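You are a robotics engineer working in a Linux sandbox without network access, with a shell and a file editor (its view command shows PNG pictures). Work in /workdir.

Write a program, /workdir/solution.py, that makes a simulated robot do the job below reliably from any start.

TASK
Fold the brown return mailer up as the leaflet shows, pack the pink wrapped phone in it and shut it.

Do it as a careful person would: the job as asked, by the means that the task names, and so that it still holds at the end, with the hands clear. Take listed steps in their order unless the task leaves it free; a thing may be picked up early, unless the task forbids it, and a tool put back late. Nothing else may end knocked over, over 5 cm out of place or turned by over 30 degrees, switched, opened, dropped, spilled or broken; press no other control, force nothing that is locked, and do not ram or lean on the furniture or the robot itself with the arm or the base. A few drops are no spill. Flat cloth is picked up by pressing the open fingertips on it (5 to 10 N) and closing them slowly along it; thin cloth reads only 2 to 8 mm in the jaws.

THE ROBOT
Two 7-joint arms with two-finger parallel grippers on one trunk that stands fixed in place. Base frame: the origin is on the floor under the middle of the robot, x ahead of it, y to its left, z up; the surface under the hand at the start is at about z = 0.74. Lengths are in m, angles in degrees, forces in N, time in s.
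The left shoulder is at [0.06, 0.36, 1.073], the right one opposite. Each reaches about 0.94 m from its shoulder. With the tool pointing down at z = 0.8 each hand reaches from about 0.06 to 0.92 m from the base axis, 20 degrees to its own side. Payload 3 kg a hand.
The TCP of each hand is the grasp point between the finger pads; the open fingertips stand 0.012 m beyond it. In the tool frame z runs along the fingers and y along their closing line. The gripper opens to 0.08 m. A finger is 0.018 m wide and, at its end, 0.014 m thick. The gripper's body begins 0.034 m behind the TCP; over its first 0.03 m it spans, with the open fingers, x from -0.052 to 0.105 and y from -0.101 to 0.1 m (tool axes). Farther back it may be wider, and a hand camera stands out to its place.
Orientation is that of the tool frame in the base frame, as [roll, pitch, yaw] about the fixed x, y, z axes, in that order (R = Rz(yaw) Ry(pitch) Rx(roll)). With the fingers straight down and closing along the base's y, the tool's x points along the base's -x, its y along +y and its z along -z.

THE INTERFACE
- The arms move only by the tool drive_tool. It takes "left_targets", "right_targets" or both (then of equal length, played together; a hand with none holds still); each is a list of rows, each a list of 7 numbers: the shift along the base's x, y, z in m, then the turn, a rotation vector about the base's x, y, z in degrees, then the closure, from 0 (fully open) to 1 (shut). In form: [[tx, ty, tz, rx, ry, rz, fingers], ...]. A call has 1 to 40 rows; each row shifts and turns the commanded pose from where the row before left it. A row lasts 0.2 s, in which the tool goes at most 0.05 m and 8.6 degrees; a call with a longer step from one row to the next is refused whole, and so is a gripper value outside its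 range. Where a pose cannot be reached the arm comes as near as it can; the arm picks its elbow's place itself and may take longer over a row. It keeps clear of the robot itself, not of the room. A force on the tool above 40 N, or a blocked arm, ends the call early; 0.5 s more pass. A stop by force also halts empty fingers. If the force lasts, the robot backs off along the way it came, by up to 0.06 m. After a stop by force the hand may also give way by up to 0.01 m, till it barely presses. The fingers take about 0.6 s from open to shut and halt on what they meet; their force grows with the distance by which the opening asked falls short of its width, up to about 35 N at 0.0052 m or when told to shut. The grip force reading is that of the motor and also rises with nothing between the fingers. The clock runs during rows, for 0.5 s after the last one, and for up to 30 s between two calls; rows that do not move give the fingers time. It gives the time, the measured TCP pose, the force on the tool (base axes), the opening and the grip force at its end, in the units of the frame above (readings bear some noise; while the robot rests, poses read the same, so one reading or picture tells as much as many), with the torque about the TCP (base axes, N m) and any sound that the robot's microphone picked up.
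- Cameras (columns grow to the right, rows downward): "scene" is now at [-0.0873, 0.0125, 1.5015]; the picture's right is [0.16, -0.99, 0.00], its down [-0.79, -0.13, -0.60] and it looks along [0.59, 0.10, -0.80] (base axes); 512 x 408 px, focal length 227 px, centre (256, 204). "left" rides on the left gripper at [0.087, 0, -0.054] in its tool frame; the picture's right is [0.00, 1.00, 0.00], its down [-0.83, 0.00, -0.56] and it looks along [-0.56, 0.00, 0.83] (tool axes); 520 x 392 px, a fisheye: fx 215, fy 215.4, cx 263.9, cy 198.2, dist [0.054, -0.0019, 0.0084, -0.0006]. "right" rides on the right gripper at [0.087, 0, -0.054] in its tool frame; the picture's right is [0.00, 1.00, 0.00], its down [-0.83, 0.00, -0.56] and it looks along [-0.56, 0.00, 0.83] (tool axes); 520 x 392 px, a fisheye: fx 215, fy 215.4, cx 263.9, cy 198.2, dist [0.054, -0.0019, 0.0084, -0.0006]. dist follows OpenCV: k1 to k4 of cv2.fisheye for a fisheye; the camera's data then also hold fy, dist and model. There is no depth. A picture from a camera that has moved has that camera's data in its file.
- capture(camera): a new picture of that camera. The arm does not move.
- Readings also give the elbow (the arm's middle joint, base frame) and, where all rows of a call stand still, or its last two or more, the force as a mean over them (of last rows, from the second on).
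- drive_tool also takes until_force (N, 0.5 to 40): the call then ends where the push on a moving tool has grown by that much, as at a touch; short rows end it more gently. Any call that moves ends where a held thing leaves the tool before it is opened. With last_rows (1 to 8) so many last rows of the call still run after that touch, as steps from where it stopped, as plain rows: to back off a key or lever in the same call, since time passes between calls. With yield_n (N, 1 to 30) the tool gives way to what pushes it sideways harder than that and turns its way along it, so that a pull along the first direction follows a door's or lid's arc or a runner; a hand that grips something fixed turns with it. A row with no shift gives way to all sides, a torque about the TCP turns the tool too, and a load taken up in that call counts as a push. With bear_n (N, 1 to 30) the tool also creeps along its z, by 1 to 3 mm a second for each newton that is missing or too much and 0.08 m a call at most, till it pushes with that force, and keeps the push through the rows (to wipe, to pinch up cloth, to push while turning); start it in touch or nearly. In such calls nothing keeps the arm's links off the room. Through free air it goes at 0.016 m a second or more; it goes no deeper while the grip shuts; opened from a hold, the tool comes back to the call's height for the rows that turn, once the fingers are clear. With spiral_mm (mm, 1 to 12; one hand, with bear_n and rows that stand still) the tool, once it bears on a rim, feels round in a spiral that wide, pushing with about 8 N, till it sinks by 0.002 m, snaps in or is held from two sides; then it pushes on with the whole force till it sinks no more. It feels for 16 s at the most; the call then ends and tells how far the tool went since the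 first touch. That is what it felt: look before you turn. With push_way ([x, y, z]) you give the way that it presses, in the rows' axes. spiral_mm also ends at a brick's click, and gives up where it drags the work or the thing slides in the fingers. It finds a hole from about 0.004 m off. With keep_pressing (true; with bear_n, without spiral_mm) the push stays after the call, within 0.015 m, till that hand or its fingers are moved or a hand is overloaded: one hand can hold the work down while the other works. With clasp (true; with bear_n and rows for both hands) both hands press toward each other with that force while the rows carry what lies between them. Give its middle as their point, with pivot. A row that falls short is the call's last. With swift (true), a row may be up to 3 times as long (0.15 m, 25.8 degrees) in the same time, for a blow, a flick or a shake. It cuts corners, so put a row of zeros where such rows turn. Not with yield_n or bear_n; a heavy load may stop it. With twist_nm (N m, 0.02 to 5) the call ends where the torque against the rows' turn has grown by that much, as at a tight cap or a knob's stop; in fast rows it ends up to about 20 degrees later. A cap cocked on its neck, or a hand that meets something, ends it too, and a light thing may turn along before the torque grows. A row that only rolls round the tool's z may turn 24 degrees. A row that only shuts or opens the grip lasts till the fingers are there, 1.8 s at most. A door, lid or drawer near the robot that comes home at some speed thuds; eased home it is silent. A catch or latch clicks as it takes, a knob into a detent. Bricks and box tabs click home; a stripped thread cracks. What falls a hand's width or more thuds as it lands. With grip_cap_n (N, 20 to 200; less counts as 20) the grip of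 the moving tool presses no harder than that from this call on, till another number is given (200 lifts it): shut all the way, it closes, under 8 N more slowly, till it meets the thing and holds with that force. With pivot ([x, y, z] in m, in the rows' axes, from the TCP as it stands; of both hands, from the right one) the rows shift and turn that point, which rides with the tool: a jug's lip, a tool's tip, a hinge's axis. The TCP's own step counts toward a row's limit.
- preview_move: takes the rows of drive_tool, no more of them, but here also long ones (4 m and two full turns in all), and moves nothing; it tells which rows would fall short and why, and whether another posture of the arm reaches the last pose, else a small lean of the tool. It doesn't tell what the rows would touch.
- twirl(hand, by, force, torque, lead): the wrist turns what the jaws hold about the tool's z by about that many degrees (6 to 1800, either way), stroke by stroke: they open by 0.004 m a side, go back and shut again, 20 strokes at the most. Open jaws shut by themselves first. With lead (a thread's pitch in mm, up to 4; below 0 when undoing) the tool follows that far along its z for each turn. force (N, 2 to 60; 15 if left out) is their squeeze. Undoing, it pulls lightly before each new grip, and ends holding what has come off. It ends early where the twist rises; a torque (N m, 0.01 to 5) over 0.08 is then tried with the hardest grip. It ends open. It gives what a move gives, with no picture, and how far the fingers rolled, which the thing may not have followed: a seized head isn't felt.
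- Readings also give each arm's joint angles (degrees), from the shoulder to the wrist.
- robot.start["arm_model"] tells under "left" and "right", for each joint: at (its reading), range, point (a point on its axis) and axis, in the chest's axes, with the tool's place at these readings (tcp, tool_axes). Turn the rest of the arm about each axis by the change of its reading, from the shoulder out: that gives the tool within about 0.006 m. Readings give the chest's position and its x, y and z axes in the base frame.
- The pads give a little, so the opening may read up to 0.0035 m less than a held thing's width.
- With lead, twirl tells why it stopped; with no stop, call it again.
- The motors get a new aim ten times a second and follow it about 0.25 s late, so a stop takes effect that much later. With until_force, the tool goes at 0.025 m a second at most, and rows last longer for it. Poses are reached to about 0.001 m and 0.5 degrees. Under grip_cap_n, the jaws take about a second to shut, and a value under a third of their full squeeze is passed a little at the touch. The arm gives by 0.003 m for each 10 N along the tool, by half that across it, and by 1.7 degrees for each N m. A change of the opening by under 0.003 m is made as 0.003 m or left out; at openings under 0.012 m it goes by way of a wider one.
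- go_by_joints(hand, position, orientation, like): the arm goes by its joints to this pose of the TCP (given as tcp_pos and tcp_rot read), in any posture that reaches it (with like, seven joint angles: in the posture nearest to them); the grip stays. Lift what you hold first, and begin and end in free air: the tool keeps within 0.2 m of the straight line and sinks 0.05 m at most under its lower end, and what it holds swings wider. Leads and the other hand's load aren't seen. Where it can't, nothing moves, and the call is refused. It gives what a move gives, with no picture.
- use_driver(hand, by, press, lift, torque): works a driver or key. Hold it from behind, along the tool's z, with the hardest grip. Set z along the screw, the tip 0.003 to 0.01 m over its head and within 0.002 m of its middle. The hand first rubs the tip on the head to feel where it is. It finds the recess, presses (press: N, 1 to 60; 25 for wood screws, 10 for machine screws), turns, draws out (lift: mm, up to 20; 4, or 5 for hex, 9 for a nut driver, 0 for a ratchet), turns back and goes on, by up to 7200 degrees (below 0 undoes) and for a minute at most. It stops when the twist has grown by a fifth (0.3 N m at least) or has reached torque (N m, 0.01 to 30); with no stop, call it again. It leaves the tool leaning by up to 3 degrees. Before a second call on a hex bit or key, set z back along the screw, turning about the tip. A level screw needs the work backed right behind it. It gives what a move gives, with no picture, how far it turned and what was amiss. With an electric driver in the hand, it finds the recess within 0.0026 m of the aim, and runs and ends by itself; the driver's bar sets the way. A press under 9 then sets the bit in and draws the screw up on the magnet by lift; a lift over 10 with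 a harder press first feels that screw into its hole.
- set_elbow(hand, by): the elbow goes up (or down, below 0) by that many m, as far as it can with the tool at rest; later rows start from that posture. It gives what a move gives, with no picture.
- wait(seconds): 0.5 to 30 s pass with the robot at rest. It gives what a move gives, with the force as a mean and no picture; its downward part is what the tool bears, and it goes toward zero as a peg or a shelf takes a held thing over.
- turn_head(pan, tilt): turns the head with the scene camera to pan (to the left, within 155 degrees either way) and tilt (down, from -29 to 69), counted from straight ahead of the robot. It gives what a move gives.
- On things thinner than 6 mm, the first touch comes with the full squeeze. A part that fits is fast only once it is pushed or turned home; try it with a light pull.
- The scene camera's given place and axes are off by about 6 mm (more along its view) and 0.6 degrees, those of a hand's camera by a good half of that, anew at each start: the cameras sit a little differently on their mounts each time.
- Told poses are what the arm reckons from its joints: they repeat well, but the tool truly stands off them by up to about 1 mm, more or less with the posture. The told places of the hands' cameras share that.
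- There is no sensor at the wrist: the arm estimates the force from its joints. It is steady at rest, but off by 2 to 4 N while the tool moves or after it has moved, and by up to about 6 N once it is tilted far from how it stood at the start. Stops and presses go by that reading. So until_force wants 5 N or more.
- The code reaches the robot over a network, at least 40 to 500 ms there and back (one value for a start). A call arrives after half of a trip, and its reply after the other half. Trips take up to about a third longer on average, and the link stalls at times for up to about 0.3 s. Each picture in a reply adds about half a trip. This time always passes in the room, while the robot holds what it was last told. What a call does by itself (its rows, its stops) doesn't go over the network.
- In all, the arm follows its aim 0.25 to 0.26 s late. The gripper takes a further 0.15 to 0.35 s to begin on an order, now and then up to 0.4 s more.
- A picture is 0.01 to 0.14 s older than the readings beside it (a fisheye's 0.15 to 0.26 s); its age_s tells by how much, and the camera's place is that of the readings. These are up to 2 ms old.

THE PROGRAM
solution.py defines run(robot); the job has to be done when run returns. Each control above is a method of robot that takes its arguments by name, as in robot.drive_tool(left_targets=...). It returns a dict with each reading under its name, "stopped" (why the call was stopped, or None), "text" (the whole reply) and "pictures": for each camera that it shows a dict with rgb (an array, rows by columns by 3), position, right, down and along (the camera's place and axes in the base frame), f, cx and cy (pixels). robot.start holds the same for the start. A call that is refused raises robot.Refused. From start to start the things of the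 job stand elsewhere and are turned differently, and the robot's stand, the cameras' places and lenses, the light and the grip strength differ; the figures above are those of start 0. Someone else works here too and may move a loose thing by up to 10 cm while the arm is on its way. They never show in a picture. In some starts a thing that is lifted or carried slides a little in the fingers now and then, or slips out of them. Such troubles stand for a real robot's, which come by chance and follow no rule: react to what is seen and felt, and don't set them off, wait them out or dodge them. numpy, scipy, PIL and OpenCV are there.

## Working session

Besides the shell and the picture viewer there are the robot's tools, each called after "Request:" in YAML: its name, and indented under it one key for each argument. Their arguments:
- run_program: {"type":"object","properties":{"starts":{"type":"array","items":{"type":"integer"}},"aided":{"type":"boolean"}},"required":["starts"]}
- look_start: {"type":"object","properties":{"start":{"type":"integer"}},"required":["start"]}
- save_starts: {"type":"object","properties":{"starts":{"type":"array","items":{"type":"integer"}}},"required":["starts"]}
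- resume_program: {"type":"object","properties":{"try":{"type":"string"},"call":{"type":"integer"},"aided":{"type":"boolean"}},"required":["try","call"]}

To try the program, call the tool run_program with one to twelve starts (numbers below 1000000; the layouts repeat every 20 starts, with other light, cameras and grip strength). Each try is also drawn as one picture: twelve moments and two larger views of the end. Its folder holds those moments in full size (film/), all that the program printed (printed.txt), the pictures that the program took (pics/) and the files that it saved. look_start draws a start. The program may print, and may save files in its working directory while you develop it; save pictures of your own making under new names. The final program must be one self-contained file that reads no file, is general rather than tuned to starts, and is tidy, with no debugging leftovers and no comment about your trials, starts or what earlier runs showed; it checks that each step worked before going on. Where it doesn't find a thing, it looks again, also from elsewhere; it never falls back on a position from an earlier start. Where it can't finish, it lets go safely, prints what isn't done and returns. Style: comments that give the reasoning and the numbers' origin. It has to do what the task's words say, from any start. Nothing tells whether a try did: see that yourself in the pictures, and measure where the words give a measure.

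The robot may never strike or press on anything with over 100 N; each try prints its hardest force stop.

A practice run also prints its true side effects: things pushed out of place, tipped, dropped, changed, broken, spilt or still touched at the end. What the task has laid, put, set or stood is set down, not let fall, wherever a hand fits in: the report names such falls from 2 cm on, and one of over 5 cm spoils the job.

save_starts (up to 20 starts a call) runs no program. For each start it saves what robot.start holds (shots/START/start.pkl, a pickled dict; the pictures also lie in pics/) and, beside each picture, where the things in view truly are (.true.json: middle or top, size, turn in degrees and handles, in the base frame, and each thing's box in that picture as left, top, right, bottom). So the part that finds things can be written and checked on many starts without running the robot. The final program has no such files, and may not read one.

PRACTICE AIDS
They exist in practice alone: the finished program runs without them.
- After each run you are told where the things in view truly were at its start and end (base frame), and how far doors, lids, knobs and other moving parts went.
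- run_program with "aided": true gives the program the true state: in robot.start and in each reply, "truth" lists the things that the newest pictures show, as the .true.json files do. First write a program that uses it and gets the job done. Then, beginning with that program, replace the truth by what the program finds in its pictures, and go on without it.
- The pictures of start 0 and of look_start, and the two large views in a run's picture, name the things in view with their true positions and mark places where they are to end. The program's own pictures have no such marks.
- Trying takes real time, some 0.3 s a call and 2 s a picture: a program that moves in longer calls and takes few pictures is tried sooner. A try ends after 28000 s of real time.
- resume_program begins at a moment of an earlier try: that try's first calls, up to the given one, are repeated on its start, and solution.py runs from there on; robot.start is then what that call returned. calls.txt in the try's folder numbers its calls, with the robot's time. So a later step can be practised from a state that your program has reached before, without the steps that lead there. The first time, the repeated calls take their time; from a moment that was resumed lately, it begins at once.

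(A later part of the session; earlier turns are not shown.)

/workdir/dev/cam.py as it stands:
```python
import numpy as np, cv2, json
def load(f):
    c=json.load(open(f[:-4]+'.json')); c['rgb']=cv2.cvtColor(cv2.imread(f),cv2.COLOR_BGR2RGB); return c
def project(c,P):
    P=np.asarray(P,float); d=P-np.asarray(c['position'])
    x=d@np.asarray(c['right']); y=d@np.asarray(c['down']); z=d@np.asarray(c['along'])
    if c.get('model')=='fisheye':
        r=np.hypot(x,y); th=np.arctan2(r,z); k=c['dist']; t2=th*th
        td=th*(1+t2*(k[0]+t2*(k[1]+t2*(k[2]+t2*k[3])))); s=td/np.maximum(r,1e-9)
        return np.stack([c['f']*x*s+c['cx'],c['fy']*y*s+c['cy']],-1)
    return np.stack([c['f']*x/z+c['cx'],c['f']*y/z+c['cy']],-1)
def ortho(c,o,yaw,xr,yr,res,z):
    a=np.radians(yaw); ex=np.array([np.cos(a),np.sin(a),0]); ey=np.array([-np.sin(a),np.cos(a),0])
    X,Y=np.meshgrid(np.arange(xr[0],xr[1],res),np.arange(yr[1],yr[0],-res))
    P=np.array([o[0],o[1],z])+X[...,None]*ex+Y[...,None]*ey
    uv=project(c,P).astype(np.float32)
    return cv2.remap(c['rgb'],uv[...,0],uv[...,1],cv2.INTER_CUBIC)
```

Request:
run_program:
  starts: [19]
  aided: true

```text
start 19: the program ran to its end; ended at 91 s after 53 calls; force stops 0; side effects: return box is still touched; picture: runs/003_start19/film.png
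truly, at the start (base frame, m): brown return mailer middle [0.358, 0.084, 0.741], turned -77.0 degrees; pink wrapped phone middle [0.436, -0.154, 0.751], turned 120.0 degrees; brown return mailer inside top [0.362, 0.085, 0.743], turned -77.0 degrees; brown return mailer left lid wing middle [0.48, 0.213, 0.741], turned to 0.0 degrees (shut 90.0, open 0.0); tape dispenser middle [0.81, -0.23, 0.776], turned -98.0 degrees; brown return mailer left back ear middle [0.403, 0.21, 0.741], turned to 0.0 degrees (shut 90.0, open 0.0); red front shell middle [0.464, -0.318, 0.751], turned -90.0 degrees; leaflet middle [0.736, 0.17, 0.873], turned -98.0 degrees; brown return mailer lid middle [0.501, 0.118, 0.741], turned to -0.0 degrees (shut 90.0, open 0.0); brown return mailer tuck flap middle [0.568, 0.133, 0.741], turned to -0.0 degrees (shut 90.0, open 0.0); brown return mailer left inner wall middle [0.32, 0.247, 0.741], turned to 0.0 degrees (shut 90.0, open 0.0); brown return mailer left wall top middle [0.326, 0.222, 0.741], turned to 0.0 degrees (shut 90.0, open 0.0); brown return mailer left outer wall middle [0.332, 0.197, 0.741], turned to -0.0 degrees (shut 90.0, open 0.0); brown return mailer back wall middle [0.43, 0.101, 0.741], turned to -0.0 degrees (shut 90.0, open 0.0); green keypad board middle [0.464, -0.403, 0.754], turned -90.0 degrees; brown return mailer left front ear middle [0.262, 0.176, 0.741], turned to -0.0 degrees (shut 90.0, open 0.0)
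truly, at the end (base frame, m): brown return mailer middle [0.36, 0.15, 0.741], turned -78.0 degrees; pink wrapped phone middle [0.436, -0.154, 0.751], turned 120.0 degrees; brown return mailer inside top [0.363, 0.15, 0.743], turned -78.0 degrees; brown return mailer back wall middle [0.432, 0.165, 0.741], turned to -0.0 degrees (shut 90.0, open 0.0); brown return mailer front wall middle [0.287, 0.135, 0.742], turned to 0.0 degrees (shut 90.0, open 0.0); brown return mailer left outer wall middle [0.336, 0.263, 0.742], turned to 0.0 degrees (shut 90.0, open 0.0); brown return mailer left back ear middle [0.408, 0.274, 0.742], turned to 0.0 degrees (shut 90.0, open 0.0); brown return mailer left front ear middle [0.266, 0.244, 0.742], turned to 0.0 degrees (shut 90.0, open 0.0); brown return mailer left wall top middle [0.331, 0.288, 0.742], turned to -0.0 degrees (shut 90.0, open 0.0); brown return mailer right outer wall middle [0.383, 0.036, 0.742], turned to 0.0 degrees (shut 90.0, open 0.0); brown return mailer right back ear middle [0.454, 0.055, 0.742], turned to 0.0 degrees (shut 90.0, open 0.0); brown return mailer lid middle [0.503, 0.179, 0.742], turned to 0.0 degrees (shut 90.0, open 0.0); brown return mailer right front ear middle [0.311, 0.025, 0.742], turned to 0.0 degrees (shut 90.0, open 0.0); brown return mailer left inner wall middle [0.326, 0.313, 0.742], turned to -0.0 degrees (shut 90.0, open 0.0); brown return mailer right wall top middle [0.389, 0.011, 0.742], turned to -0.0 degrees (shut 90.0, open 0.0); brown return mailer left lid wing middle [0.485, 0.275, 0.742], turned to 0.0 degrees (shut 90.0, open 0.0)
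truly, parts that move: brown return mailer left lid wing turns from 90 (shut) to 0 (open) degrees: 0 at the start, 0 to 0 on the way, 0 at the end; brown return mailer left back ear turns from 90 (shut) to 0 (open) degrees: 0 at the start, 0 to 0 on the way, 0 at the end; brown return mailer lid turns from 90 (shut) to 0 (open) degrees: -0 at the start, -0 to -0 on the way, 0 at the end; brown return mailer tuck flap turns from 90 (shut) to 0 (open) degrees: -0 at the start, -0 to -0 on the way, -0 at the end; brown return mailer left inner wall turns from 90 (shut) to 0 (open) degrees: 0 at the start, 0 to 0 on the way, -0 at the end; brown return mailer left wall top turns from 90 (shut) to 0 (open) degrees: 0 at the start, 0 to 0 on the way, -0 at the end; brown return mailer left outer wall turns from 90 (shut) to 0 (open) degrees: -0 at the start, -0 to -0 on the way, 0 at the end; brown return mailer back wall turns from 90 (shut) to 0 (open) degrees: -0 at the start, -0 to -0 on the way, -0 at the end
62.4 p=[0.3582, 0.084, 0.7693] rot=[180.0, 0.3, -179.9] F=[-0.7, 0.7, 0.8] w=0.0 g=24.1 stop=None
card t=63.9 p=[0.3583, 0.0838, 0.7673] rot=[180.0, 0.3, -179.9] F=[0.5, 1.8, 1.2] w=0.0 g=24.1 stop=None
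card t=65.4 p=[0.3583, 0.0836, 0.765] rot=[180.0, 0.3, -179.9] F=[0.2, 1.9, 0.2] w=0.0 g=23.9 stop=None
card t=66.9 p=[0.3584, 0.0837, 0.7633] rot=[180.0, 0.2, -179.9] F=[0.5, 1.8, 1.0] w=0.0 g=23.8 stop=None
card t=68.4 p=[0.3583, 0.0836, 0.7606] rot=[180.0, 0.3, -179.9] F=[0.1, 0.3, 0.5] w=0.0 g=24.8 stop=None
card t=69.9 p=[0.3582, 0.0837, 0.7586] rot=[180.0, 0.3, -179.9] F=[0.9, 1.7, -0.1] w=0.0 g=24.1 stop=None
card t=71.5 p=[0.3583, 0.0836, 0.7577] rot=[180.0, 0.3, -179.9] F=[0.6, 0.7, -0.7] w=0.0 g=23.9 stop=None
card t=73.0 p=[0.3583, 0.0836, 0.7567] rot=[180.0, 0.3, -179.9] F=[0.6, 1.2, 0.9] w=0.0 g=24.3 stop=None
card t=74.5 p=[0.3582, 0.0836, 0.7557] rot=[180.0, 0.3, -179.9] F=[0.5, 1.1, 0.8] w=0.0 g=24.3 stop=None
card t=76.0 p=[0.3583, 0.0837, 0.7553] rot=[180.0, 0.2, -179.9] F=[0.6, 0.8, 2.1] w=0.0 g=24.4 stop=None
card t=77.5 p=[0.3583, 0.0837, 0.7553] rot=[180.0, 0.2, -179.9] F=[0.5, 0.5, 3.3] w=0.0 g=24.3 stop=None
card t=79.0 p=[0.3583, 0.0837, 0.7553] rot=[180.0, 0.2, -179.9] F=[-0.3, -0.3, 5.9] w=0.0 g=23.8 stop=None
drag t=81.9 p=[0.3584, 0.1032, 0.7554] rot=[180.0, 0.2, -180.0] F=[0.2, -1.1, 6.7] w=0.0 g=24.3 stop=None
drag t=84.8 p=[0.3581, 0.1231, 0.7552] rot=[-179.9, 0.2, -179.9] F=[0.9, -1.8, 5.7] w=0.0 g=24.1 stop=None
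drag t=87.8 p=[0.3582, 0.144, 0.7554] rot=[-179.9, 0.2, -179.9] F=[0.1, -1.9, 7.0] w=0.0 g=23.8 stop=None
drag t=90.7 p=[0.3584, 0.1638, 0.7553] rot=[-179.9, 0.2, -179.9] F=[0.7, -0.3, 5.8] w=0.0 g=24.1 stop=None
t: 90.7
left_tcp_pos: [0.421, 0.3501, 1.0012]
left_tcp_rot: [179.9, 0.0, 179.8]
left_ft_force: [-0.6, -1.5, -0.4]
left_wrist_torque: [0.16, -0.05, 0.0]
left_gripper_width: 0.0799
left_grasp_force: 0.1
left_joint angles: [-8.9, -28.2, 10.8, 157.6, 6.5, 50.4, -3.7]
left_elbow: [-0.015, 0.333, 1.3899]
right_tcp_pos: [0.3584, 0.1638, 0.7553]
right_tcp_rot: [-179.9, 0.2, -179.9]
right_ft_force: [0.7, -0.3, 5.8]
right_wrist_torque: [-0.13, 0.05, 0.15]
right_gripper_width: 0.0
right_grasp_force: 24.1
right_joint angles: [46.8, 40.5, 12.8, 112.6, -17.9, 28.7, 72.3]
right_elbow: [0.2289, -0.1529, 1.2612]
right joints allow a turn about the tool's z of: [90.0, -310.0]
chest position: [-0.0001, -0.0001, 1.0731]
chest axes: [[1.0, 0.0, 0.0001], [0.0, 1.0, 0.0001], [-0.0001, -0.0001, 1.0]]
head pan, tilt: [-17.2, 65.9]
```

```bash
cd /workdir; head -26 runs/003_start19/printed.txt; ls runs/003_start19/pics | grep png; python3 - <<'E'
import sys,glob; sys.path.insert(0,'dev')
from cam import *
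fs=sorted(glob.glob('runs/003_start19/pics/*_left.png'))[1:]
def plane(c,o,ex,ey,xr,yr,res):
    X,Y=np.meshgrid(np.arange(xr[0],xr[1],res),np.arange(yr[1],yr[0],-res))
    P=np.array(o)+X[...,None]*np.array(ex)+Y[...,None]*np.array(ey)
    uv=project(c,P).astype(np.float32)
    im=cv2.cvtColor(cv2.remap(c['rgb'],uv[...,0],uv[...,1],cv2.INTER_CUBIC),cv2.COLOR_RGB2BGR)
    for x in np.arange(-0.2,0.2,0.01):
        for y in np.arange(-0.2,0.3,0.01): cv2.circle(im,(int(round((x-xr[0])/res)),int(round((yr[1]-y)/res))),1,(0,0,255) if abs(x)<1e-6 or abs(y)<1e-6 else (0,255,255),-1)
    return im
C=[load(f) for f in fs]
a=plane(C[1],[0.42,-0.091,0.95],[-1,0,0],[0,0,1],(-0.07,0.07),(-0.03,0.06),0.00025)
b=plane(C[2],[0.42,-0.091,0.95],[-1,0,0],[0,0,1],(-0.07,0.07),(-0.03,0.06),0.00025)
c=plane(C[4],[0.42,-0.1,0.95],[-1,0,0],[0,0,1],(-0.07,0.07),(-0.03,0.06),0.00025)
d=plane(C[5],[0.42,-0.2,0.95],[-1,0,0],[0,0,1],(-0.14,0.14),(-0.03,0.27),0.0005)
e=plane(C[6],[0.42,-0.2,0.95],[-1,0,0],[0,0,1],(-0.14,0.14),(-0.03,0.27),0.0005)
f=plane(C[3],[0.42,-0.1,0.95],[-1,0,0],[0,0,1],(-0.14,0.14),(-0.03,0.27),0.0005)
cv2.imwrite('tmp/a.png',np.vstack([np.hstack([a,b,c])[:,:1680],np.hstack([d,e,f])[:,:1680]]))
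E
```

```text
t=6.8 p=[0.4199, 0.046, 0.9929] rot=[179.7, 56.0, 89.5] F=[-0.9, -1.3, -0.3] w=0.0799 g=0.0 stop=None
t=8.7 p=[0.4199, -0.0333, 0.9857] rot=[-179.6, 56.0, 90.4] F=[-1.7, -0.2, -1.6] w=0.0799 g=0.1 stop=None
t=12.0 p=[0.4203, -0.1004, 0.9501] rot=[-179.7, 0.1, -90.0] F=[1.7, 2.5, 0.4] w=0.0796 g=0.1 stop=None
t=14.2 p=[0.4192, 0.0668, 0.9913] rot=[179.8, 55.9, 89.9] F=[-1.7, -3.0, 0.1] w=0.0799 g=0.0 stop=None
t=18.1 p=[0.4204, -0.1007, 0.9501] rot=[179.8, -0.1, 179.9] F=[0.5, 1.1, 0.3] w=0.0 g=24.1 stop=None
t=20.2 p=[0.4199, -0.1993, 0.95] rot=[179.6, -0.1, -179.8] F=[-0.5, 1.3, 1.7] w=0.0 g=24.0 stop=None
t=24.2 p=[0.4196, -0.2005, 0.9503] rot=[-179.8, 0.0, -89.9] F=[1.4, 2.3, -0.2] w=0.0 g=23.8 stop=None
t=31.6 p=[0.2693, -0.1502, 0.77] rot=[179.9, 0.3, -179.9] F=[1.4, 1.6, -0.8] w=0.0 g=24.5 stop=None
table t=33.2 p=[0.2694, -0.15, 0.7682] rot=[180.0, 0.2, -179.9] F=[1.0, 2.3, 1.2] w=0.0 g=24.2 stop=None
table t=34.7 p=[0.2695, -0.1499, 0.7662] rot=[180.0, 0.2, -179.9] F=[-0.2, 2.2, 0.5] w=0.0 g=24.4 stop=None
table t=36.2 p=[0.2695, -0.15, 0.7639] rot=[180.0, 0.2, -179.9] F=[1.8, 1.7, 1.5] w=0.0 g=24.2 stop=None
table t=37.7 p=[0.2696, -0.1499, 0.762] rot=[180.0, 0.2, -179.9] F=[0.7, 0.3, 0.8] w=0.0 g=24.9 stop=None
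table t=39.2 p=[0.2695, -0.1499, 0.7602] rot=[180.0, 0.2, -179.9] F=[0.9, -1.1, 0.1] w=0.0 g=24.2 stop=None
table t=40.8 p=[0.2698, -0.15, 0.758] rot=[180.0, 0.2, -179.9] F=[0.8, 2.2, 0.9] w=0.0 g=24.4 stop=None
table t=42.3 p=[0.2697, -0.15, 0.7558] rot=[180.0, 0.2, -179.9] F=[1.5, 2.0, 1.2] w=0.0 g=23.6 stop=None
table t=43.8 p=[0.2699, -0.15, 0.7541] rot=[180.0, 0.2, -179.9] F=[0.7, 0.3, 0.3] w=0.0 g=24.9 stop=None
table t=45.3 p=[0.2699, -0.1501, 0.7529] rot=[180.0, 0.2, -179.9] F=[-0.4, 2.2, 1.1] w=0.0 g=24.2 stop=None
table t=46.8 p=[0.2698, -0.1502, 0.7524] rot=[180.0, 0.2, -179.9] F=[0.3, 1.1, 3.2] w=0.0 g=24.1 stop=None
table t=48.3 p=[0.2698, -0.1502, 0.7524] rot=[180.0, 0.2, -179.9] F=[0.5, 1.1, 4.6] w=0.0 g=23.9 stop=None
table t=49.9 p=[0.2698, -0.1502, 0.7524] rot=[180.0, 0.2, -179.9] F=[0.2, 0.7, 8.1] w=0.0 g=24.0 stop=None
table t=51.4 p=[0.2698, -0.1502, 0.7524] rot=[180.0, 0.2, -179.9] F=[-0.2, 0.1, 11.3] w=0.0 g=24.3 stop=None
table t=52.9 p=[0.2698, -0.1502, 0.7524] rot=[-180.0, 0.1, -179.9] F=[-0.8, 0.0, 14.5] w=0.0 g=24.5 stop=None
zero t=54.4 p=[0.2698, -0.1502, 0.7524] rot=[-180.0, 0.1, -179.9] F=[-0.6, -0.1, 14.6] w=0.0 g=24.0 stop=None
zero t=55.9 p=[0.2698, -0.1502, 0.7524] rot=[-180.0, 0.1, -179.9] F=[-0.5, -0.1, 14.6] w=0.0 g=24.2 stop=None
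zero t=57.4 p=[0.2698, -0.1502, 0.7524] rot=[-180.0, 0.1, -179.9] F=[-0.7, -0.1, 14.7] w=0.0 g=23.9 stop=None
t=60.9 p=[0.3582, 0.0837, 0.7715] rot=[-179.7, 0.1, -180.0] F=[-0.6, -0.1, -0.4] w=0.0 g=23.4 stop=None
000_left.png
000_right.png
000_scene.png
004_left.png
006_left.png
010_left.png
012_left.png
015_left.png
017_left.png
020_left.png
```

View /workdir/tmp/a.png

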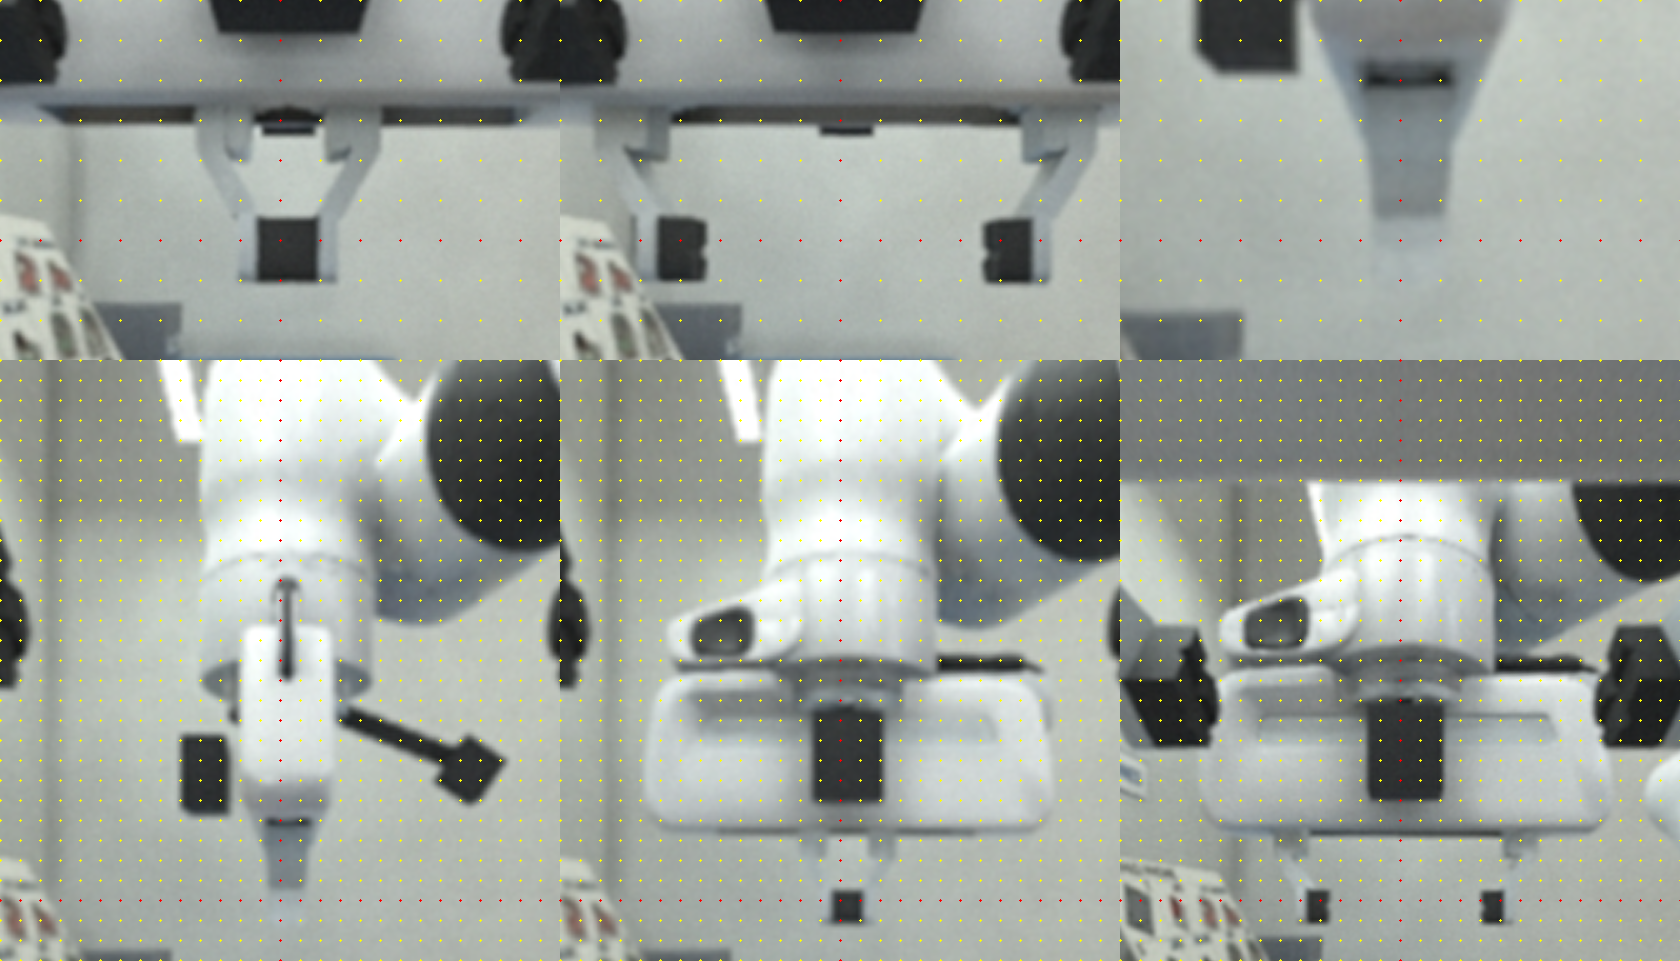

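```bash
cd /workdir; cat > dev/lib1.py <<'E'
import numpy as np, cv2, json, pickle
from scipy.spatial.transform import Rotation as Rot, Slerp
np.set_printoptions(precision=1,suppress=True,linewidth=200)
def rpy2R(r): return Rot.from_euler('xyz', r, degrees=True).as_matrix()
def unit(v):
    v=np.asarray(v,float); return v/np.linalg.norm(v)
def toolR(z, x):
    z=unit(z); x=np.asarray(x,float); x=unit(x-z*(x@z)); return np.column_stack([x,np.cross(z,x),z])
def Rz(a): return Rot.from_euler('z',a,degrees=True).as_matrix()
def Ry(a): return Rot.from_euler('y',a,degrees=True).as_matrix()
def Rx(a): return Rot.from_euler('x',a,degrees=True).as_matrix()
def sind(a): return np.sin(np.radians(a))
def cosd(a): return np.cos(np.radians(a))
L,Rr='left','right'
SHORT={'left ':'L','right ':'R','front ':'f','back ':'b','outer wall':'out','inner wall':'inn','wall top':'top','lid wing':'wing','tuck flap':'tuck'}
def short(n):
    n=n.replace('brown return mailer ','')
    for k,v in SHORT.items(): n=n.replace(k,v)
    return n
class Bot:
    """all in the box frame, mm"""
    def __init__(s, robot):
        s.r=robot; s.last=robot.start
        s.p={h:np.array(s.last[h+'_tcp_pos'])*1000 for h in (L,Rr)}
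        s.R={h:rpy2R(s.last[h+'_tcp_rot']) for h in (L,Rr)}
        s.g={h:float(np.clip(1-s.last[h+'_gripper_width']/0.08,0,1)) for h in (L,Rr)}
        s.o=np.array([0,0,740.3]); s.B=np.eye(3); s.ang={}
    def truth(s): return {t['name']:t for t in s.last.get('truth',[])}
    def setbox(s,c=None,yaw=None):
        if c is None:
            t=s.truth()['brown return mailer']; c=np.array(t['centre'][:2])*1000
            T=s.truth(); yaw=t['yaw']
        s.o=np.array([c[0],c[1],740.3]); s.B=Rz(yaw); s.yaw=yaw
    def cur(s,h): return s.B.T@(s.p[h]-s.o), s.B.T@s.R[h]
    def meas(s,h): return s.B.T@(np.array(s.last[h+'_tcp_pos'])*1000-s.o), s.B.T@rpy2R(s.last[h+'_tcp_rot'])
    def F(s,h): return s.B.T@np.array(s.last[h+'_ft_force'])
    def rowsto(s,h,wps,v,w):
        rows=[]; p0,R0,g0=s.p[h],s.R[h],s.g[h]
        for wp in wps:
            p=s.o+s.B@np.asarray(wp[0],float) if wp[0] is not None else p0
            R=s.B@wp[1] if len(wp)>1 and wp[1] is not None else R0
            g=wp[2] if len(wp)>2 and wp[2] is not None else g0
            d=p-p0; rv=Rot.from_matrix(R@R0.T).as_rotvec(degrees=True)
            n=max(1,int(np.ceil(max(np.linalg.norm(d)/v,np.linalg.norm(rv)/w)-1e-6)))
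            rows+=[[*map(float,d/n/1000),*map(float,rv/n),float(g)] for _ in range(n)]
            p0,R0,g0=p,R,g
        return rows,(p0,R0,g0)
    def go(s,left=None,right=None,v=45,w=8,still=0,**kw):
        rows={}
        for h,wps in ((L,left),(Rr,right)):
            if wps is not None:
                rows[h],(s.p[h],s.R[h],s.g[h])=s.rowsto(h,wps,v,w)
        n=max(map(len,rows.values()))+still
        for h in rows: rows[h]+=[[0,0,0,0,0,0,s.g[h]]]*(n-len(rows[h]))
        for i in range(0,n,40):
            s.last=s.r.drive_tool(**{h+'_targets':rows[h][i:i+40] for h in rows},**kw)
            extra=[l for l in s.last['text'].split('\n') if not l.startswith(('t:','left_','right_','chest','head','left joints','right joints'))]
            if extra: print('   !!',extra)
            if s.last['stopped']:
                print('STOPPED',s.last['stopped'])
                for h in rows: s.p[h]=np.array(s.last[h+'_tcp_pos'])*1000; s.R[h]=rpy2R(s.last[h+'_tcp_rot'])
                break
        return s.last
    def mv(s,h,wps,**kw): return s.go(**{h:wps},**kw)
    def rep(s,tag='',hs=(L,Rr)):
        T=s.truth(); a={short(k):int(t['now']) for k,t in T.items() if 'now' in t and abs(t['now'])>0.6}
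        m=T.get('brown return mailer')
        bx=(s.B.T@(np.array(m['centre'])*1000-s.o),round(m['yaw']-s.yaw,1),m['tilt']) if m else ''
        print(f"{tag} t={s.last['t']}",*[f"{h[0]}:{s.meas(h)[0]} F{s.F(h)} w{s.last[h+'_gripper_width']*1000:.0f}" for h in hs],a,*bx)
    def cap(s,c):
        r=s.r.capture(camera=c)
        if 'truth' in r: s.last=dict(s.last,truth=r['truth'])
        return r['pictures'][c]
E
cat > dev/e3.py <<'E'
def run(robot):
    b=Bot(robot); b.setbox()
    RR=toolR([0,0,-1],[1,0,0]); RL=toolR([0,0,-1],[-1,0,0])
    b.go(left=[([-215,28,120],RL,1)],right=[([50,0,120],RR,1)])
    b.cap('scene'); b.cap('left'); b.rep('a'); b.setbox()
    b.go(left=[([-200,28,30],),([-200,28,12.3],)],right=[([50,0,30],),([50,0,10.5],)],v=15,still=2)
    b.rep('down')
    for x in (-198,-197,-196,-195,-194):
        b.go(left=[([x,28,12.3],)],still=2); b.rep('push')
    r=194-9-93.3
    for a in (2,4,6,10,15,20,30):
        b.go(left=[([-93.3-9-r*cosd(a),28,12.3+r*sind(a)],)],v=3,still=2); b.cap('left'); b.rep(f'lift {a}')
    p=b.cur(L)[0]
    b.go(left=[(p+[-25,0,0],)],v=5,still=2); b.cap('left'); b.rep('release')
E
cat dev/lib1.py dev/e3.py > solution.py
```

```text
(no output)
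```

Request:
run_program:
  starts: [19]
  aided: true

```text
start 19: the program ran to its end; ended at 36 s after 25 calls; force stops 0; side effects: none; picture: runs/004_start19/film.png
truly, at the start (base frame, m): brown return mailer middle [0.358, 0.084, 0.741], turned -77.0 degrees; pink wrapped phone middle [0.436, -0.154, 0.751], turned 120.0 degrees; brown return mailer inside top [0.362, 0.085, 0.743], turned -77.0 degrees; brown return mailer left lid wing middle [0.48, 0.213, 0.741], turned to 0.0 degrees (shut 90.0, open 0.0); tape dispenser middle [0.81, -0.23, 0.776], turned -98.0 degrees; brown return mailer left back ear middle [0.403, 0.21, 0.741], turned to 0.0 degrees (shut 90.0, open 0.0); red front shell middle [0.464, -0.318, 0.751], turned -90.0 degrees; leaflet middle [0.736, 0.17, 0.873], turned -98.0 degrees; brown return mailer lid middle [0.501, 0.118, 0.741], turned to -0.0 degrees (shut 90.0, open 0.0); brown return mailer tuck flap middle [0.568, 0.133, 0.741], turned to -0.0 degrees (shut 90.0, open 0.0); brown return mailer left inner wall middle [0.32, 0.247, 0.741], turned to 0.0 degrees (shut 90.0, open 0.0); brown return mailer left wall top middle [0.326, 0.222, 0.741], turned to 0.0 degrees (shut 90.0, open 0.0); brown return mailer left outer wall middle [0.332, 0.197, 0.741], turned to -0.0 degrees (shut 90.0, open 0.0); brown return mailer back wall middle [0.43, 0.101, 0.741], turned to -0.0 degrees (shut 90.0, open 0.0); green keypad board middle [0.464, -0.403, 0.754], turned -90.0 degrees; brown return mailer left front ear middle [0.262, 0.176, 0.741], turned to -0.0 degrees (shut 90.0, open 0.0)
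truly, at the end (base frame, m): brown return mailer middle [0.358, 0.084, 0.741], turned -77.0 degrees; pink wrapped phone middle [0.436, -0.154, 0.751], turned 120.0 degrees; brown return mailer inside top [0.362, 0.085, 0.743], turned -77.0 degrees; brown return mailer right outer wall middle [0.385, -0.029, 0.741], turned to -0.0 degrees (shut 90.0, open 0.0); brown return mailer front wall middle [0.286, 0.067, 0.741], turned to 0.0 degrees (shut 90.0, open 0.0); brown return mailer back wall middle [0.43, 0.101, 0.741], turned to -0.0 degrees (shut 90.0, open 0.0); brown return mailer right wall top middle [0.391, -0.054, 0.741], turned to 0.0 degrees (shut 90.0, open 0.0); brown return mailer right front ear middle [0.313, -0.041, 0.741], turned to -0.0 degrees (shut 90.0, open 0.0); brown return mailer right back ear middle [0.455, -0.008, 0.741], turned to 0.0 degrees (shut 90.0, open 0.0); brown return mailer right inner wall middle [0.396, -0.078, 0.741], turned to 0.0 degrees (shut 90.0, open 0.0); brown return mailer left inner wall middle [0.32, 0.247, 0.741], turned to 0.0 degrees (shut 90.0, open 0.0); brown return mailer left wall top middle [0.326, 0.222, 0.741], turned to 0.0 degrees (shut 90.0, open 0.0); brown return mailer left outer wall middle [0.332, 0.197, 0.741], turned to -0.0 degrees (shut 90.0, open 0.0); brown return mailer left back ear middle [0.403, 0.21, 0.741], turned to 0.0 degrees (shut 90.0, open 0.0); brown return mailer lid middle [0.501, 0.118, 0.741], turned to -0.0 degrees (shut 90.0, open 0.0); brown return mailer right lid wing middle [0.525, 0.023, 0.741], turned to 0.0 degrees (shut 90.0, open 0.0)
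truly, parts that move: brown return mailer left lid wing turns from 90 (shut) to 0 (open) degrees: 0 at the start, 0 to 0 on the way, 0 at the end; brown return mailer left back ear turns from 90 (shut) to 0 (open) degrees: 0 at the start, 0 to 0 on the way, 0 at the end; brown return mailer lid turns from 90 (shut) to 0 (open) degrees: -0 at the start, -0 to -0 on the way, -0 at the end; brown return mailer tuck flap turns from 90 (shut) to 0 (open) degrees: -0 at the start, -0 to -0 on the way, -0 at the end; brown return mailer left inner wall turns from 90 (shut) to 0 (open) degrees: 0 at the start, 0 to 0 on the way, 0 at the end; brown return mailer left wall top turns from 90 (shut) to 0 (open) degrees: 0 at the start, 0 to 0 on the way, 0 at the end; brown return mailer left outer wall turns from 90 (shut) to 0 (open) degrees: -0 at the start, -0 to -0 on the way, -0 at the end; brown return mailer back wall turns from 90 (shut) to 0 (open) degrees: -0 at the start, -0 to -0 on the way, -0 at the end
a t=3.9 l:[-215.7   27.9  119.6] F[1.2 1.1 0.2] w0 r:[ 49.4  -0.6 119.9] F[-1.8  1.2  0.7] w0 {} [0.  0.  0.7] 0.0 0
   !! ['left hand out of reach, approached as far as the arm can: row 5 (row 5: joint 4 at its end (1 is at the shoulder); short by 0.013 m and 0.0 degrees)']
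down t=7.2 l:[-206.7   28.2   71.1] F[ 1.  -0.   0.3] w0 r:[50.1 -0.6 45.2] F[-1.2  1.6  0.9] w0 {} [0.  0.  0.7] 0.0 0
push t=8.7 l:[-204.6   28.2   71.2] F[0.2 0.1 0.3] w0 r:[50.2 -0.4 45. ] F[-1.   1.6  0.9] w0 {} [0.  0.  0.7] 0.0 0
push t=10.2 l:[-204.5   28.1   71.2] F[0.  0.2 0.3] w0 r:[50.2 -0.5 45. ] F[-0.8  1.7  0.7] w0 {} [0.  0.  0.7] 0.0 0
push t=11.7 l:[-203.3   28.7   71. ] F[-0.6  0.4  1. ] w0 r:[50.2 -0.5 45. ] F[-1.1  1.6  0.8] w0 {} [0.  0.  0.7] 0.0 0
push t=13.2 l:[-202.5   28.1   71. ] F[-0.7  0.1  1. ] w0 r:[50.2 -0.5 45. ] F[-1.   1.7  0.7] w0 {} [0.  0.  0.7] 0.0 0
push t=14.7 l:[-201.1   28.3   71.2] F[-0.3 -0.3  1. ] w0 r:[50.2 -0.4 45. ] F[-1.1  1.6  0.9] w0 {} [0.  0.  0.7] 0.0 0
lift 2 t=16.4 l:[-201.1   28.4   73.8] F[-0.2  0.4 -1.3] w0 r:[50.  -0.5 45. ] F[-0.7  1.5  0.8] w0 {} [0.  0.  0.7] 0.0 0
lift 4 t=18.8 l:[-200.3   28.1   76.9] F[-0.   0.4 -0.6] w0 r:[50.1 -0.4 45. ] F[-1.4  1.6  0.2] w0 {} [0.  0.  0.7] 0.0 0
lift 6 t=21.1 l:[-200.6   27.8   80.5] F[ 0.3 -0.4 -1.1] w0 r:[50.  -0.5 45. ] F[-0.7  0.4 -0.6] w0 {} [0.  0.  0.7] 0.0 0
lift 10 t=23.6 l:[-199.6   28.1   86.7] F[-0.2 -0.1 -1. ] w0 r:[50.1 -0.4 45. ] F[-0.6  0.2 -0.5] w0 {} [0.  0.  0.7] 0.0 0
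lift 15 t=26.2 l:[-197.7   28.7   94.7] F[ 0.3 -0.5 -1.4] w0 r:[50.  -0.5 45. ] F[-0.6  0.1 -0.8] w0 {} [0.  0.  0.7] 0.0 0
lift 20 t=28.7 l:[-195.    28.2  101.9] F[-0.1 -0.8 -1.6] w0 r:[50.  -0.5 45. ] F[-1.8 -0.4  0.1] w0 {} [0.  0.  0.7] 0.0 0
lift 30 t=31.9 l:[-188.7   28.   116.2] F[ 0.9 -0.1 -1. ] w0 r:[50.1 -0.4 45. ] F[-2.2 -0.7  0.5] w0 {} [0.  0.  0.7] 0.0 0
release t=34.8 l:[-213.1   28.5  116.2] F[ 2.1 -0.3 -0.7] w0 r:[50.  -0.5 45. ] F[-0.9  1.4 -0.3] w0 {} [0.  0.  0.7] 0.0 0
```

```bash
cd /workdir; python3 - <<'E'
s=open('dev/lib1.py').read()
s=s.replace("if s.last['stopped']:","if s.last['stopped'] or any('out of reach' in e for e in extra):")
open('dev/lib1.py','w').write(s)
E
cat > dev/e3.py <<'E'
def run(robot):
    b=Bot(robot); b.setbox()
    RR=toolR([0,0,-1],[1,0,0]); RL=toolR([0,0,-1],[-1,0,0]); RF=toolR([0,0,-1],[0,-1,0])
    b.go(left=[([0,45,100],RF,0)])
    b.cap('left'); b.rep('a'); b.setbox()
    b.go(left=[([0,45,30],),([0,45,12],)],v=15,still=2); b.rep('down')
    b.setbox([440,110],-90)
    b.go(left=[([0,45,12],RF)],v=6,w=2.5,still=2); b.rep('drag')
    b.go(left=[([0,45,150],RF)]); b.cap('left'); b.rep('up')
    b.setbox()
    b.go(left=[([-215,28,120],RL,1)],right=[([50,0,120],RR,1)])
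    b.go(left=[([-200,28,30],),([-200,28,12.3],)],right=[([50,0,30],),([50,0,10.5],)],v=15,still=2)
    b.rep('down')
    for x in (-198,-197,-196,-195,-194):
        b.go(left=[([x,28,12.3],)],still=2); b.rep('push')
    r=194-9-93.3
    for a in (2,4,6,10,15,20,30):
        b.go(left=[([-93.3-9-r*cosd(a),28,12.3+r*sind(a)],)],v=3,still=2)
        if a in (2,15): b.cap('left')
        b.rep(f'lift {a}')
    p=b.cur(L)[0]
    b.go(left=[(p+[-25,0,0],)],v=5,still=2); b.cap('left'); b.rep('release')
E
cat dev/lib1.py dev/e3.py > solution.py
```

```text
(no output)
```

Request:
run_program:
  starts: [8]
  aided: true

```text
start 8: the program ran to its end; ended at 41 s after 24 calls; force stops 2, the hardest at 40 N; side effects: return box is still touched; picture: runs/005_start8/film.png
truly, at the start (base frame, m): brown return mailer middle [0.449, 0.175, 0.741], turned -54.0 degrees; pink wrapped phone middle [0.614, -0.053, 0.751], turned 10.0 degrees; brown return mailer inside top [0.453, 0.178, 0.743], turned -54.0 degrees; brown return mailer left back ear middle [0.443, 0.308, 0.741], turned to 0.0 degrees (shut 90.0, open 0.0); brown return mailer left outer wall middle [0.382, 0.269, 0.741], turned to -0.0 degrees (shut 90.0, open 0.0); brown return mailer back wall middle [0.51, 0.219, 0.741], turned to -0.0 degrees (shut 90.0, open 0.0); brown return mailer left wall top middle [0.367, 0.29, 0.741], turned to 0.0 degrees (shut 90.0, open 0.0); brown return mailer left lid wing middle [0.513, 0.341, 0.741], turned to 0.0 degrees (shut 90.0, open 0.0); brown return mailer left inner wall middle [0.352, 0.311, 0.741], turned to 0.0 degrees (shut 90.0, open 0.0); brown return mailer lid middle [0.568, 0.261, 0.741], turned to -0.0 degrees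 (shut 90.0, open 0.0); red front shell middle [0.564, -0.268, 0.751], turned -90.0 degrees; brown return mailer left front ear middle [0.325, 0.224, 0.741], turned to -0.0 degrees (shut 90.0, open 0.0); brown return mailer front wall middle [0.39, 0.132, 0.741], turned to 0.0 degrees (shut 90.0, open 0.0); brown return mailer tuck flap middle [0.624, 0.301, 0.741], turned to -0.0 degrees (shut 90.0, open 0.0); brown return mailer right back ear middle [0.574, 0.127, 0.741], turned to 0.0 degrees (shut 90.0, open 0.0); brown return mailer right lid wing middle [0.627, 0.182, 0.741], turned to 0.0 degrees (shut 90.0, open 0.0)
truly, at the end (base frame, m): brown return mailer middle [0.454, 0.145, 0.741], turned -63.0 degrees; pink wrapped phone middle [0.614, -0.053, 0.751], turned 10.0 degrees; brown return mailer inside top [0.458, 0.147, 0.743], turned -63.0 degrees; brown return mailer right outer wall middle [0.507, 0.041, 0.742], turned to 0.0 degrees (shut 90.0, open 0.0); brown return mailer left inner wall middle [0.378, 0.294, 0.742], turned to 0.0 degrees (shut 90.0, open 0.0); brown return mailer front wall middle [0.388, 0.111, 0.742], turned to 0.0 degrees (shut 90.0, open 0.0); brown return mailer back wall middle [0.52, 0.179, 0.741], turned to -0.0 degrees (shut 90.0, open 0.0); brown return mailer left wall top middle [0.39, 0.271, 0.742], turned to -0.0 degrees (shut 90.0, open 0.0); brown return mailer right wall top middle [0.518, 0.018, 0.742], turned to 0.0 degrees (shut 90.0, open 0.0); brown return mailer right front ear middle [0.44, 0.012, 0.742], turned to 0.0 degrees (shut 90.0, open 0.0); brown return mailer right back ear middle [0.57, 0.078, 0.742], turned to 0.0 degrees (shut 90.0, open 0.0); brown return mailer left outer wall middle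 [0.401, 0.248, 0.742], turned to 0.2 degrees (shut 90.0, open 0.0); brown return mailer right inner wall middle [0.53, -0.004, 0.742], turned to 0.0 degrees (shut 90.0, open 0.0); brown return mailer left back ear middle [0.468, 0.278, 0.742], turned to 0.0 degrees (shut 90.0, open 0.0); brown return mailer left front ear middle [0.339, 0.212, 0.742], turned to 0.0 degrees (shut 90.0, open 0.0); brown return mailer lid middle [0.585, 0.211, 0.742], turned to 0.0 degrees (shut 90.0, open 0.0)
truly, parts that move: brown return mailer left back ear turns from 90 (shut) to 0 (open) degrees: 0 at the start, 0 to 0 on the way, 0 at the end; brown return mailer left outer wall turns from 90 (shut) to 0 (open) degrees: -0 at the start, -0 to 0.2 on the way, 0.2 at the end; brown return mailer back wall turns from 90 (shut) to 0 (open) degrees: -0 at the start, -0 to -0 on the way, -0 at the end; brown return mailer left wall top turns from 90 (shut) to 0 (open) degrees: 0 at the start, 0 to 0 on the way, -0 at the end; brown return mailer left lid wing turns from 90 (shut) to 0 (open) degrees: 0 at the start, 0 to 0 on the way, 0 at the end; brown return mailer left inner wall turns from 90 (shut) to 0 (open) degrees: 0 at the start, 0 to 0 on the way, 0 at the end; brown return mailer lid turns from 90 (shut) to 0 (open) degrees: -0 at the start, -0 to -0 on the way, 0 at the end; brown return mailer left front ear turns from 90 (shut) to 0 (open) degrees: -0 at the start, -0 to -0 on the way, 0 at the end
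TOPPED stopped in row 11 (left hand): the force on the tool passed its limit at 40 N (the readings are from after the stop); the commanded pose is now the measured one
down t=17.8 l:[-201.    26.9   12.8] F[-1.1  1.  -0.3] w0 r:[49.3  1.9 14.9] F[ 0.4  0.3 -0.2] w0 {} [-0.9  0.5  1.7] 0.0 0
   !! ['stops so far: 2, the hardest at 40 N']
push t=19.2 l:[-198.4   28.9   12.4] F[-2.3  0.8  2.1] w0 r:[49.4  1.8 14.9] F[ 0.5 -0.6 -0.3] w0 {} [-0.9  0.5  0.7] 0.0 0
   !! ['stops so far: 2, the hardest at 40 N']
push t=20.6 l:[-198.2   28.8   12.5] F[-4.6  0.7  2.5] w0 r:[49.3  1.8 14.9] F[ 0.7 -0.6 -0.3] w0 {} [-0.9  0.5  1.7] 0.0 0
   !! ['stops so far: 2, the hardest at 40 N']
push t=22.1 l:[-195.8   29.4   12.4] F[-4.1  0.8  2.8] w0 r:[49.3  1.8 14.9] F[ 0.6 -0.4 -0.2] w0 {} [1.3 0.4 0.7] 0.0 0
   !! ['stops so far: 2, the hardest at 40 N']
push t=23.5 l:[-195.7   29.3   12.5] F[-6.   1.   3.1] w0 r:[49.3  1.8 14.9] F[ 0.6 -0.5 -0.2] w0 {} [1.3 0.4 0.7] 0.0 0
   !! ['stops so far: 2, the hardest at 40 N']
push t=25.0 l:[-193.8   29.4   12.4] F[-3.7  1.   2.8] w0 r:[49.3  1.8 14.9] F[ 0.5 -0.5 -0.2] w0 {} [3.6 0.4 0.7] 0.0 0
   !! ['stops so far: 2, the hardest at 40 N']
lift 2 t=26.5 l:[-193.8   29.6   15.1] F[-1.2  0.3 -0.6] w0 r:[49.3  1.9 14.9] F[ 0.5 -0.4 -0.2] w0 {} [3.6 0.4 0.7] 0.0 0
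   !! ['stops so far: 2, the hardest at 40 N']
lift 4 t=28.5 l:[-193.7   29.3   17.8] F[-0.8  0.1 -1.3] w0 r:[49.4  1.9 14.9] F[ 0.7 -0.7 -0.2] w0 {} [3.6 0.4 0.7] 0.0 0
   !! ['stops so far: 2, the hardest at 40 N']
lift 6 t=30.1 l:[-193.8   29.2   21.1] F[-0.5  1.6 -0.1] w0 r:[49.4  1.9 14.9] F[ 0.7 -0.6  0. ] w0 {} [4.  1.3 0.7] 0.0 0
   !! ['stops so far: 2, the hardest at 40 N']
lift 10 t=31.9 l:[-193.2   28.8   27.7] F[-0.2  1.  -0.4] w0 r:[49.4  1.9 14.8] F[ 0.7 -0.4 -0.1] w0 {} [4.  1.3 1.7] 0.0 0
   !! ['stops so far: 2, the hardest at 40 N']
lift 15 t=33.6 l:[-190.8   28.8   35.5] F[-1.1  1.2 -1.2] w0 r:[49.3  1.8 14.8] F[ 0.6 -0.5 -0.2] w0 {} [3.1 1.8 0.7] 0.0 0
   !! ['stops so far: 2, the hardest at 40 N']
lift 20 t=35.9 l:[-188.5   28.5   43.1] F[-0.2  0.3 -1.8] w0 r:[49.4  1.9 14.9] F[ 0.9 -0.7  0.1] w0 {} [3.1 1.8 0.7] 0.0 0
   !! ['stops so far: 2, the hardest at 40 N']
lift 30 t=38.3 l:[-181.7   29.5   57.4] F[ 0.9  1.7 -0.4] w0 r:[49.3  1.8 14.8] F[ 0.8 -1.  -0.3] w0 {} [3.1 1.8 0.7] 0.0 0
   !! ['stops so far: 2, the hardest at 40 N']
release t=40.5 l:[-207.3   29.2   57.5] F[0.1 0.8 0.3] w0 r:[49.3  1.9 14.9] F[ 0.8 -1.1 -0.1] w0 {} [3.1 1.8 0.7] 0.0 0
```

```bash
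cd /workdir; python3 - <<'E'
s=open('dev/lib1.py').read()
s=s.replace("'right joints'))]","'right joints','stops so far'))]")
s=s.replace("""            n=max(1,int(np.ceil(max(np.linalg.norm(d)/v,""","""            vv=wp[3] if len(wp)>3 else v
            n=max(1,int(np.ceil(max(np.linalg.norm(d)/vv,""")
s=s.replace("                break\n        return s.last","                if not kw.get('until_force'): raise SystemExit\n                break\n        return s.last")
s+='''
def dn(x,y,z,R=None,g=None): return [([x,y,z+22],R,g,25),([x,y,z+7],None,None,8),([x,y,z],None,None,1.5)]
'''
open('dev/lib1.py','w').write(s)
s=open('dev/e3.py').read()
s=s.replace("left=[([0,45,30],),([0,45,12],)],v=15","left=dn(0,45,12)")
s=s.replace("left=[([-200,28,30],),([-200,28,12.3],)],right=[([50,0,30],),([50,0,10.5],)],v=15","left=dn(-200,28,12.3),right=dn(50,0,10.5)")
open('dev/e3.py','w').write(s)
E
cat dev/lib1.py dev/e3.py > solution.py
```

```text
(no output)
```

Request:
run_program:
  starts: [8]
  aided: true

```text
start 8: the program ran to its end; ended at 9 s after 4 calls; force stops 1, the hardest at 40 N; side effects: none; picture: runs/006_start8/film.png
truly, at the start (base frame, m): brown return mailer middle [0.449, 0.175, 0.741], turned -54.0 degrees; pink wrapped phone middle [0.614, -0.053, 0.751], turned 10.0 degrees; brown return mailer inside top [0.453, 0.178, 0.743], turned -54.0 degrees; brown return mailer left back ear middle [0.443, 0.308, 0.741], turned to 0.0 degrees (shut 90.0, open 0.0); brown return mailer left outer wall middle [0.382, 0.269, 0.741], turned to -0.0 degrees (shut 90.0, open 0.0); brown return mailer back wall middle [0.51, 0.219, 0.741], turned to -0.0 degrees (shut 90.0, open 0.0); brown return mailer left wall top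 middle [0.367, 0.29, 0.741], turned to 0.0 degrees (shut 90.0, open 0.0); brown return mailer left lid wing middle [0.513, 0.341, 0.741], turned to 0.0 degrees (shut 90.0, open 0.0); brown return mailer left inner wall middle [0.352, 0.311, 0.741], turned to 0.0 degrees (shut 90.0, open 0.0); brown return mailer lid middle [0.568, 0.261, 0.741], turned to -0.0 degrees (shut 90.0, open 0.0); red front shell middle [0.564, -0.268, 0.751], turned -90.0 degrees; brown return mailer left front ear middle [0.325, 0.224, 0.741], turned to -0.0 degrees (shut 90.0, open 0.0); brown return mailer front wall middle [0.39, 0.132, 0.741], turned to 0.0 degrees (shut 90.0, open 0.0); brown return mailer tuck flap middle [0.624, 0.301, 0.741], turned to -0.0 degrees (shut 90.0, open 0.0); brown return mailer right back ear middle [0.574, 0.127, 0.741], turned to 0.0 degrees (shut 90.0, open 0.0); brown return mailer right lid wing middle [0.627, 0.182, 0.741], turned to 0.0 degrees (shut 90.0, open 0.0)
truly, at the end (base frame, m): brown return mailer middle [0.445, 0.149, 0.742], turned -62.0 degrees; pink wrapped phone middle [0.614, -0.053, 0.751], turned 10.0 degrees; brown return mailer inside top [0.449, 0.151, 0.743], turned -62.0 degrees; brown return mailer back wall middle [0.51, 0.184, 0.742], turned to 0.0 degrees (shut 90.0, open 0.0); brown return mailer right back ear middle [0.562, 0.085, 0.742], turned to 0.0 degrees (shut 90.0, open 0.0); brown return mailer right outer wall middle [0.5, 0.047, 0.742], turned to 0.0 degrees (shut 90.0, open 0.0); brown return mailer front wall middle [0.38, 0.114, 0.742], turned to 0.0 degrees (shut 90.0, open 0.0); brown return mailer lid middle [0.574, 0.218, 0.742], turned to -0.0 degrees (shut 90.0, open 0.0); brown return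 mailer right wall top middle [0.512, 0.024, 0.742], turned to -0.0 degrees (shut 90.0, open 0.0); brown return mailer left back ear middle [0.456, 0.282, 0.742], turned to 0.0 degrees (shut 90.0, open 0.0); brown return mailer right lid wing middle [0.622, 0.133, 0.742], turned to 0.0 degrees (shut 90.0, open 0.0); brown return mailer left outer wall middle [0.39, 0.251, 0.742], turned to 0.0 degrees (shut 90.0, open 0.0); brown return mailer right front ear middle [0.434, 0.016, 0.742], turned to 0.0 degrees (shut 90.0, open 0.0); brown return mailer right inner wall middle [0.524, 0.002, 0.742], turned to -0.0 degrees (shut 90.0, open 0.0); brown return mailer left lid wing middle [0.529, 0.305, 0.742], turned to 0.0 degrees (shut 90.0, open 0.0); brown return mailer left wall top middle [0.378, 0.274, 0.742], turned to -0.0 degrees (shut 90.0, open 0.0)
truly, parts that move: brown return mailer left back ear turns from 90 (shut) to 0 (open) degrees: 0 at the start, 0 to 0 on the way, 0 at the end; brown return mailer left outer wall turns from 90 (shut) to 0 (open) degrees: -0 at the start, -0 to -0 on the way, 0 at the end; brown return mailer back wall turns from 90 (shut) to 0 (open) degrees: -0 at the start, -0 to -0 on the way, 0 at the end; brown return mailer left wall top turns from 90 (shut) to 0 (open) degrees: 0 at the start, 0 to 0 on the way, -0 at the end; brown return mailer left lid wing turns from 90 (shut) to 0 (open) degrees: 0 at the start, 0 to 0 on the way, 0 at the end; brown return mailer left inner wall turns from 90 (shut) to 0 (open) degrees: 0 at the start, 0 to 0 on the way, 0 at the end; brown return mailer lid turns from 90 (shut) to 0 (open) degrees: -0 at the start, -0 to -0 on the way, -0 at the end; brown return mailer left front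 ear turns from 90 (shut) to 0 (open) degrees: -0 at the start, -0 to -0 on the way, -0 at the end
a t=1.9 l:[ 0.3 44.4 99.9] F[-0.5  0.4  0.4] w80 r:[364.  -70.4 328.3] F[-0.9  0.1  0.6] w80 {} [0.  0.  0.7] 0.0 0
down t=5.5 l:[ 0.4 45.2 15.4] F[-5.1 -1.  10.2] w80 r:[364.1 -70.3 328. ] F[-0.4  1.3  0.2] w80 {} [0.  0.  0.7] 0.0 0
   !! ['stopped in row 11 (left hand): the force on the tool passed its limit at 40 N (the readings are from after the stop); the commanded pose is now the measured one']
STOPPED stopped in row 11 (left hand): the force on the tool passed its limit at 40 N (the readings are from after the stop); the commanded pose is now the measured one
```

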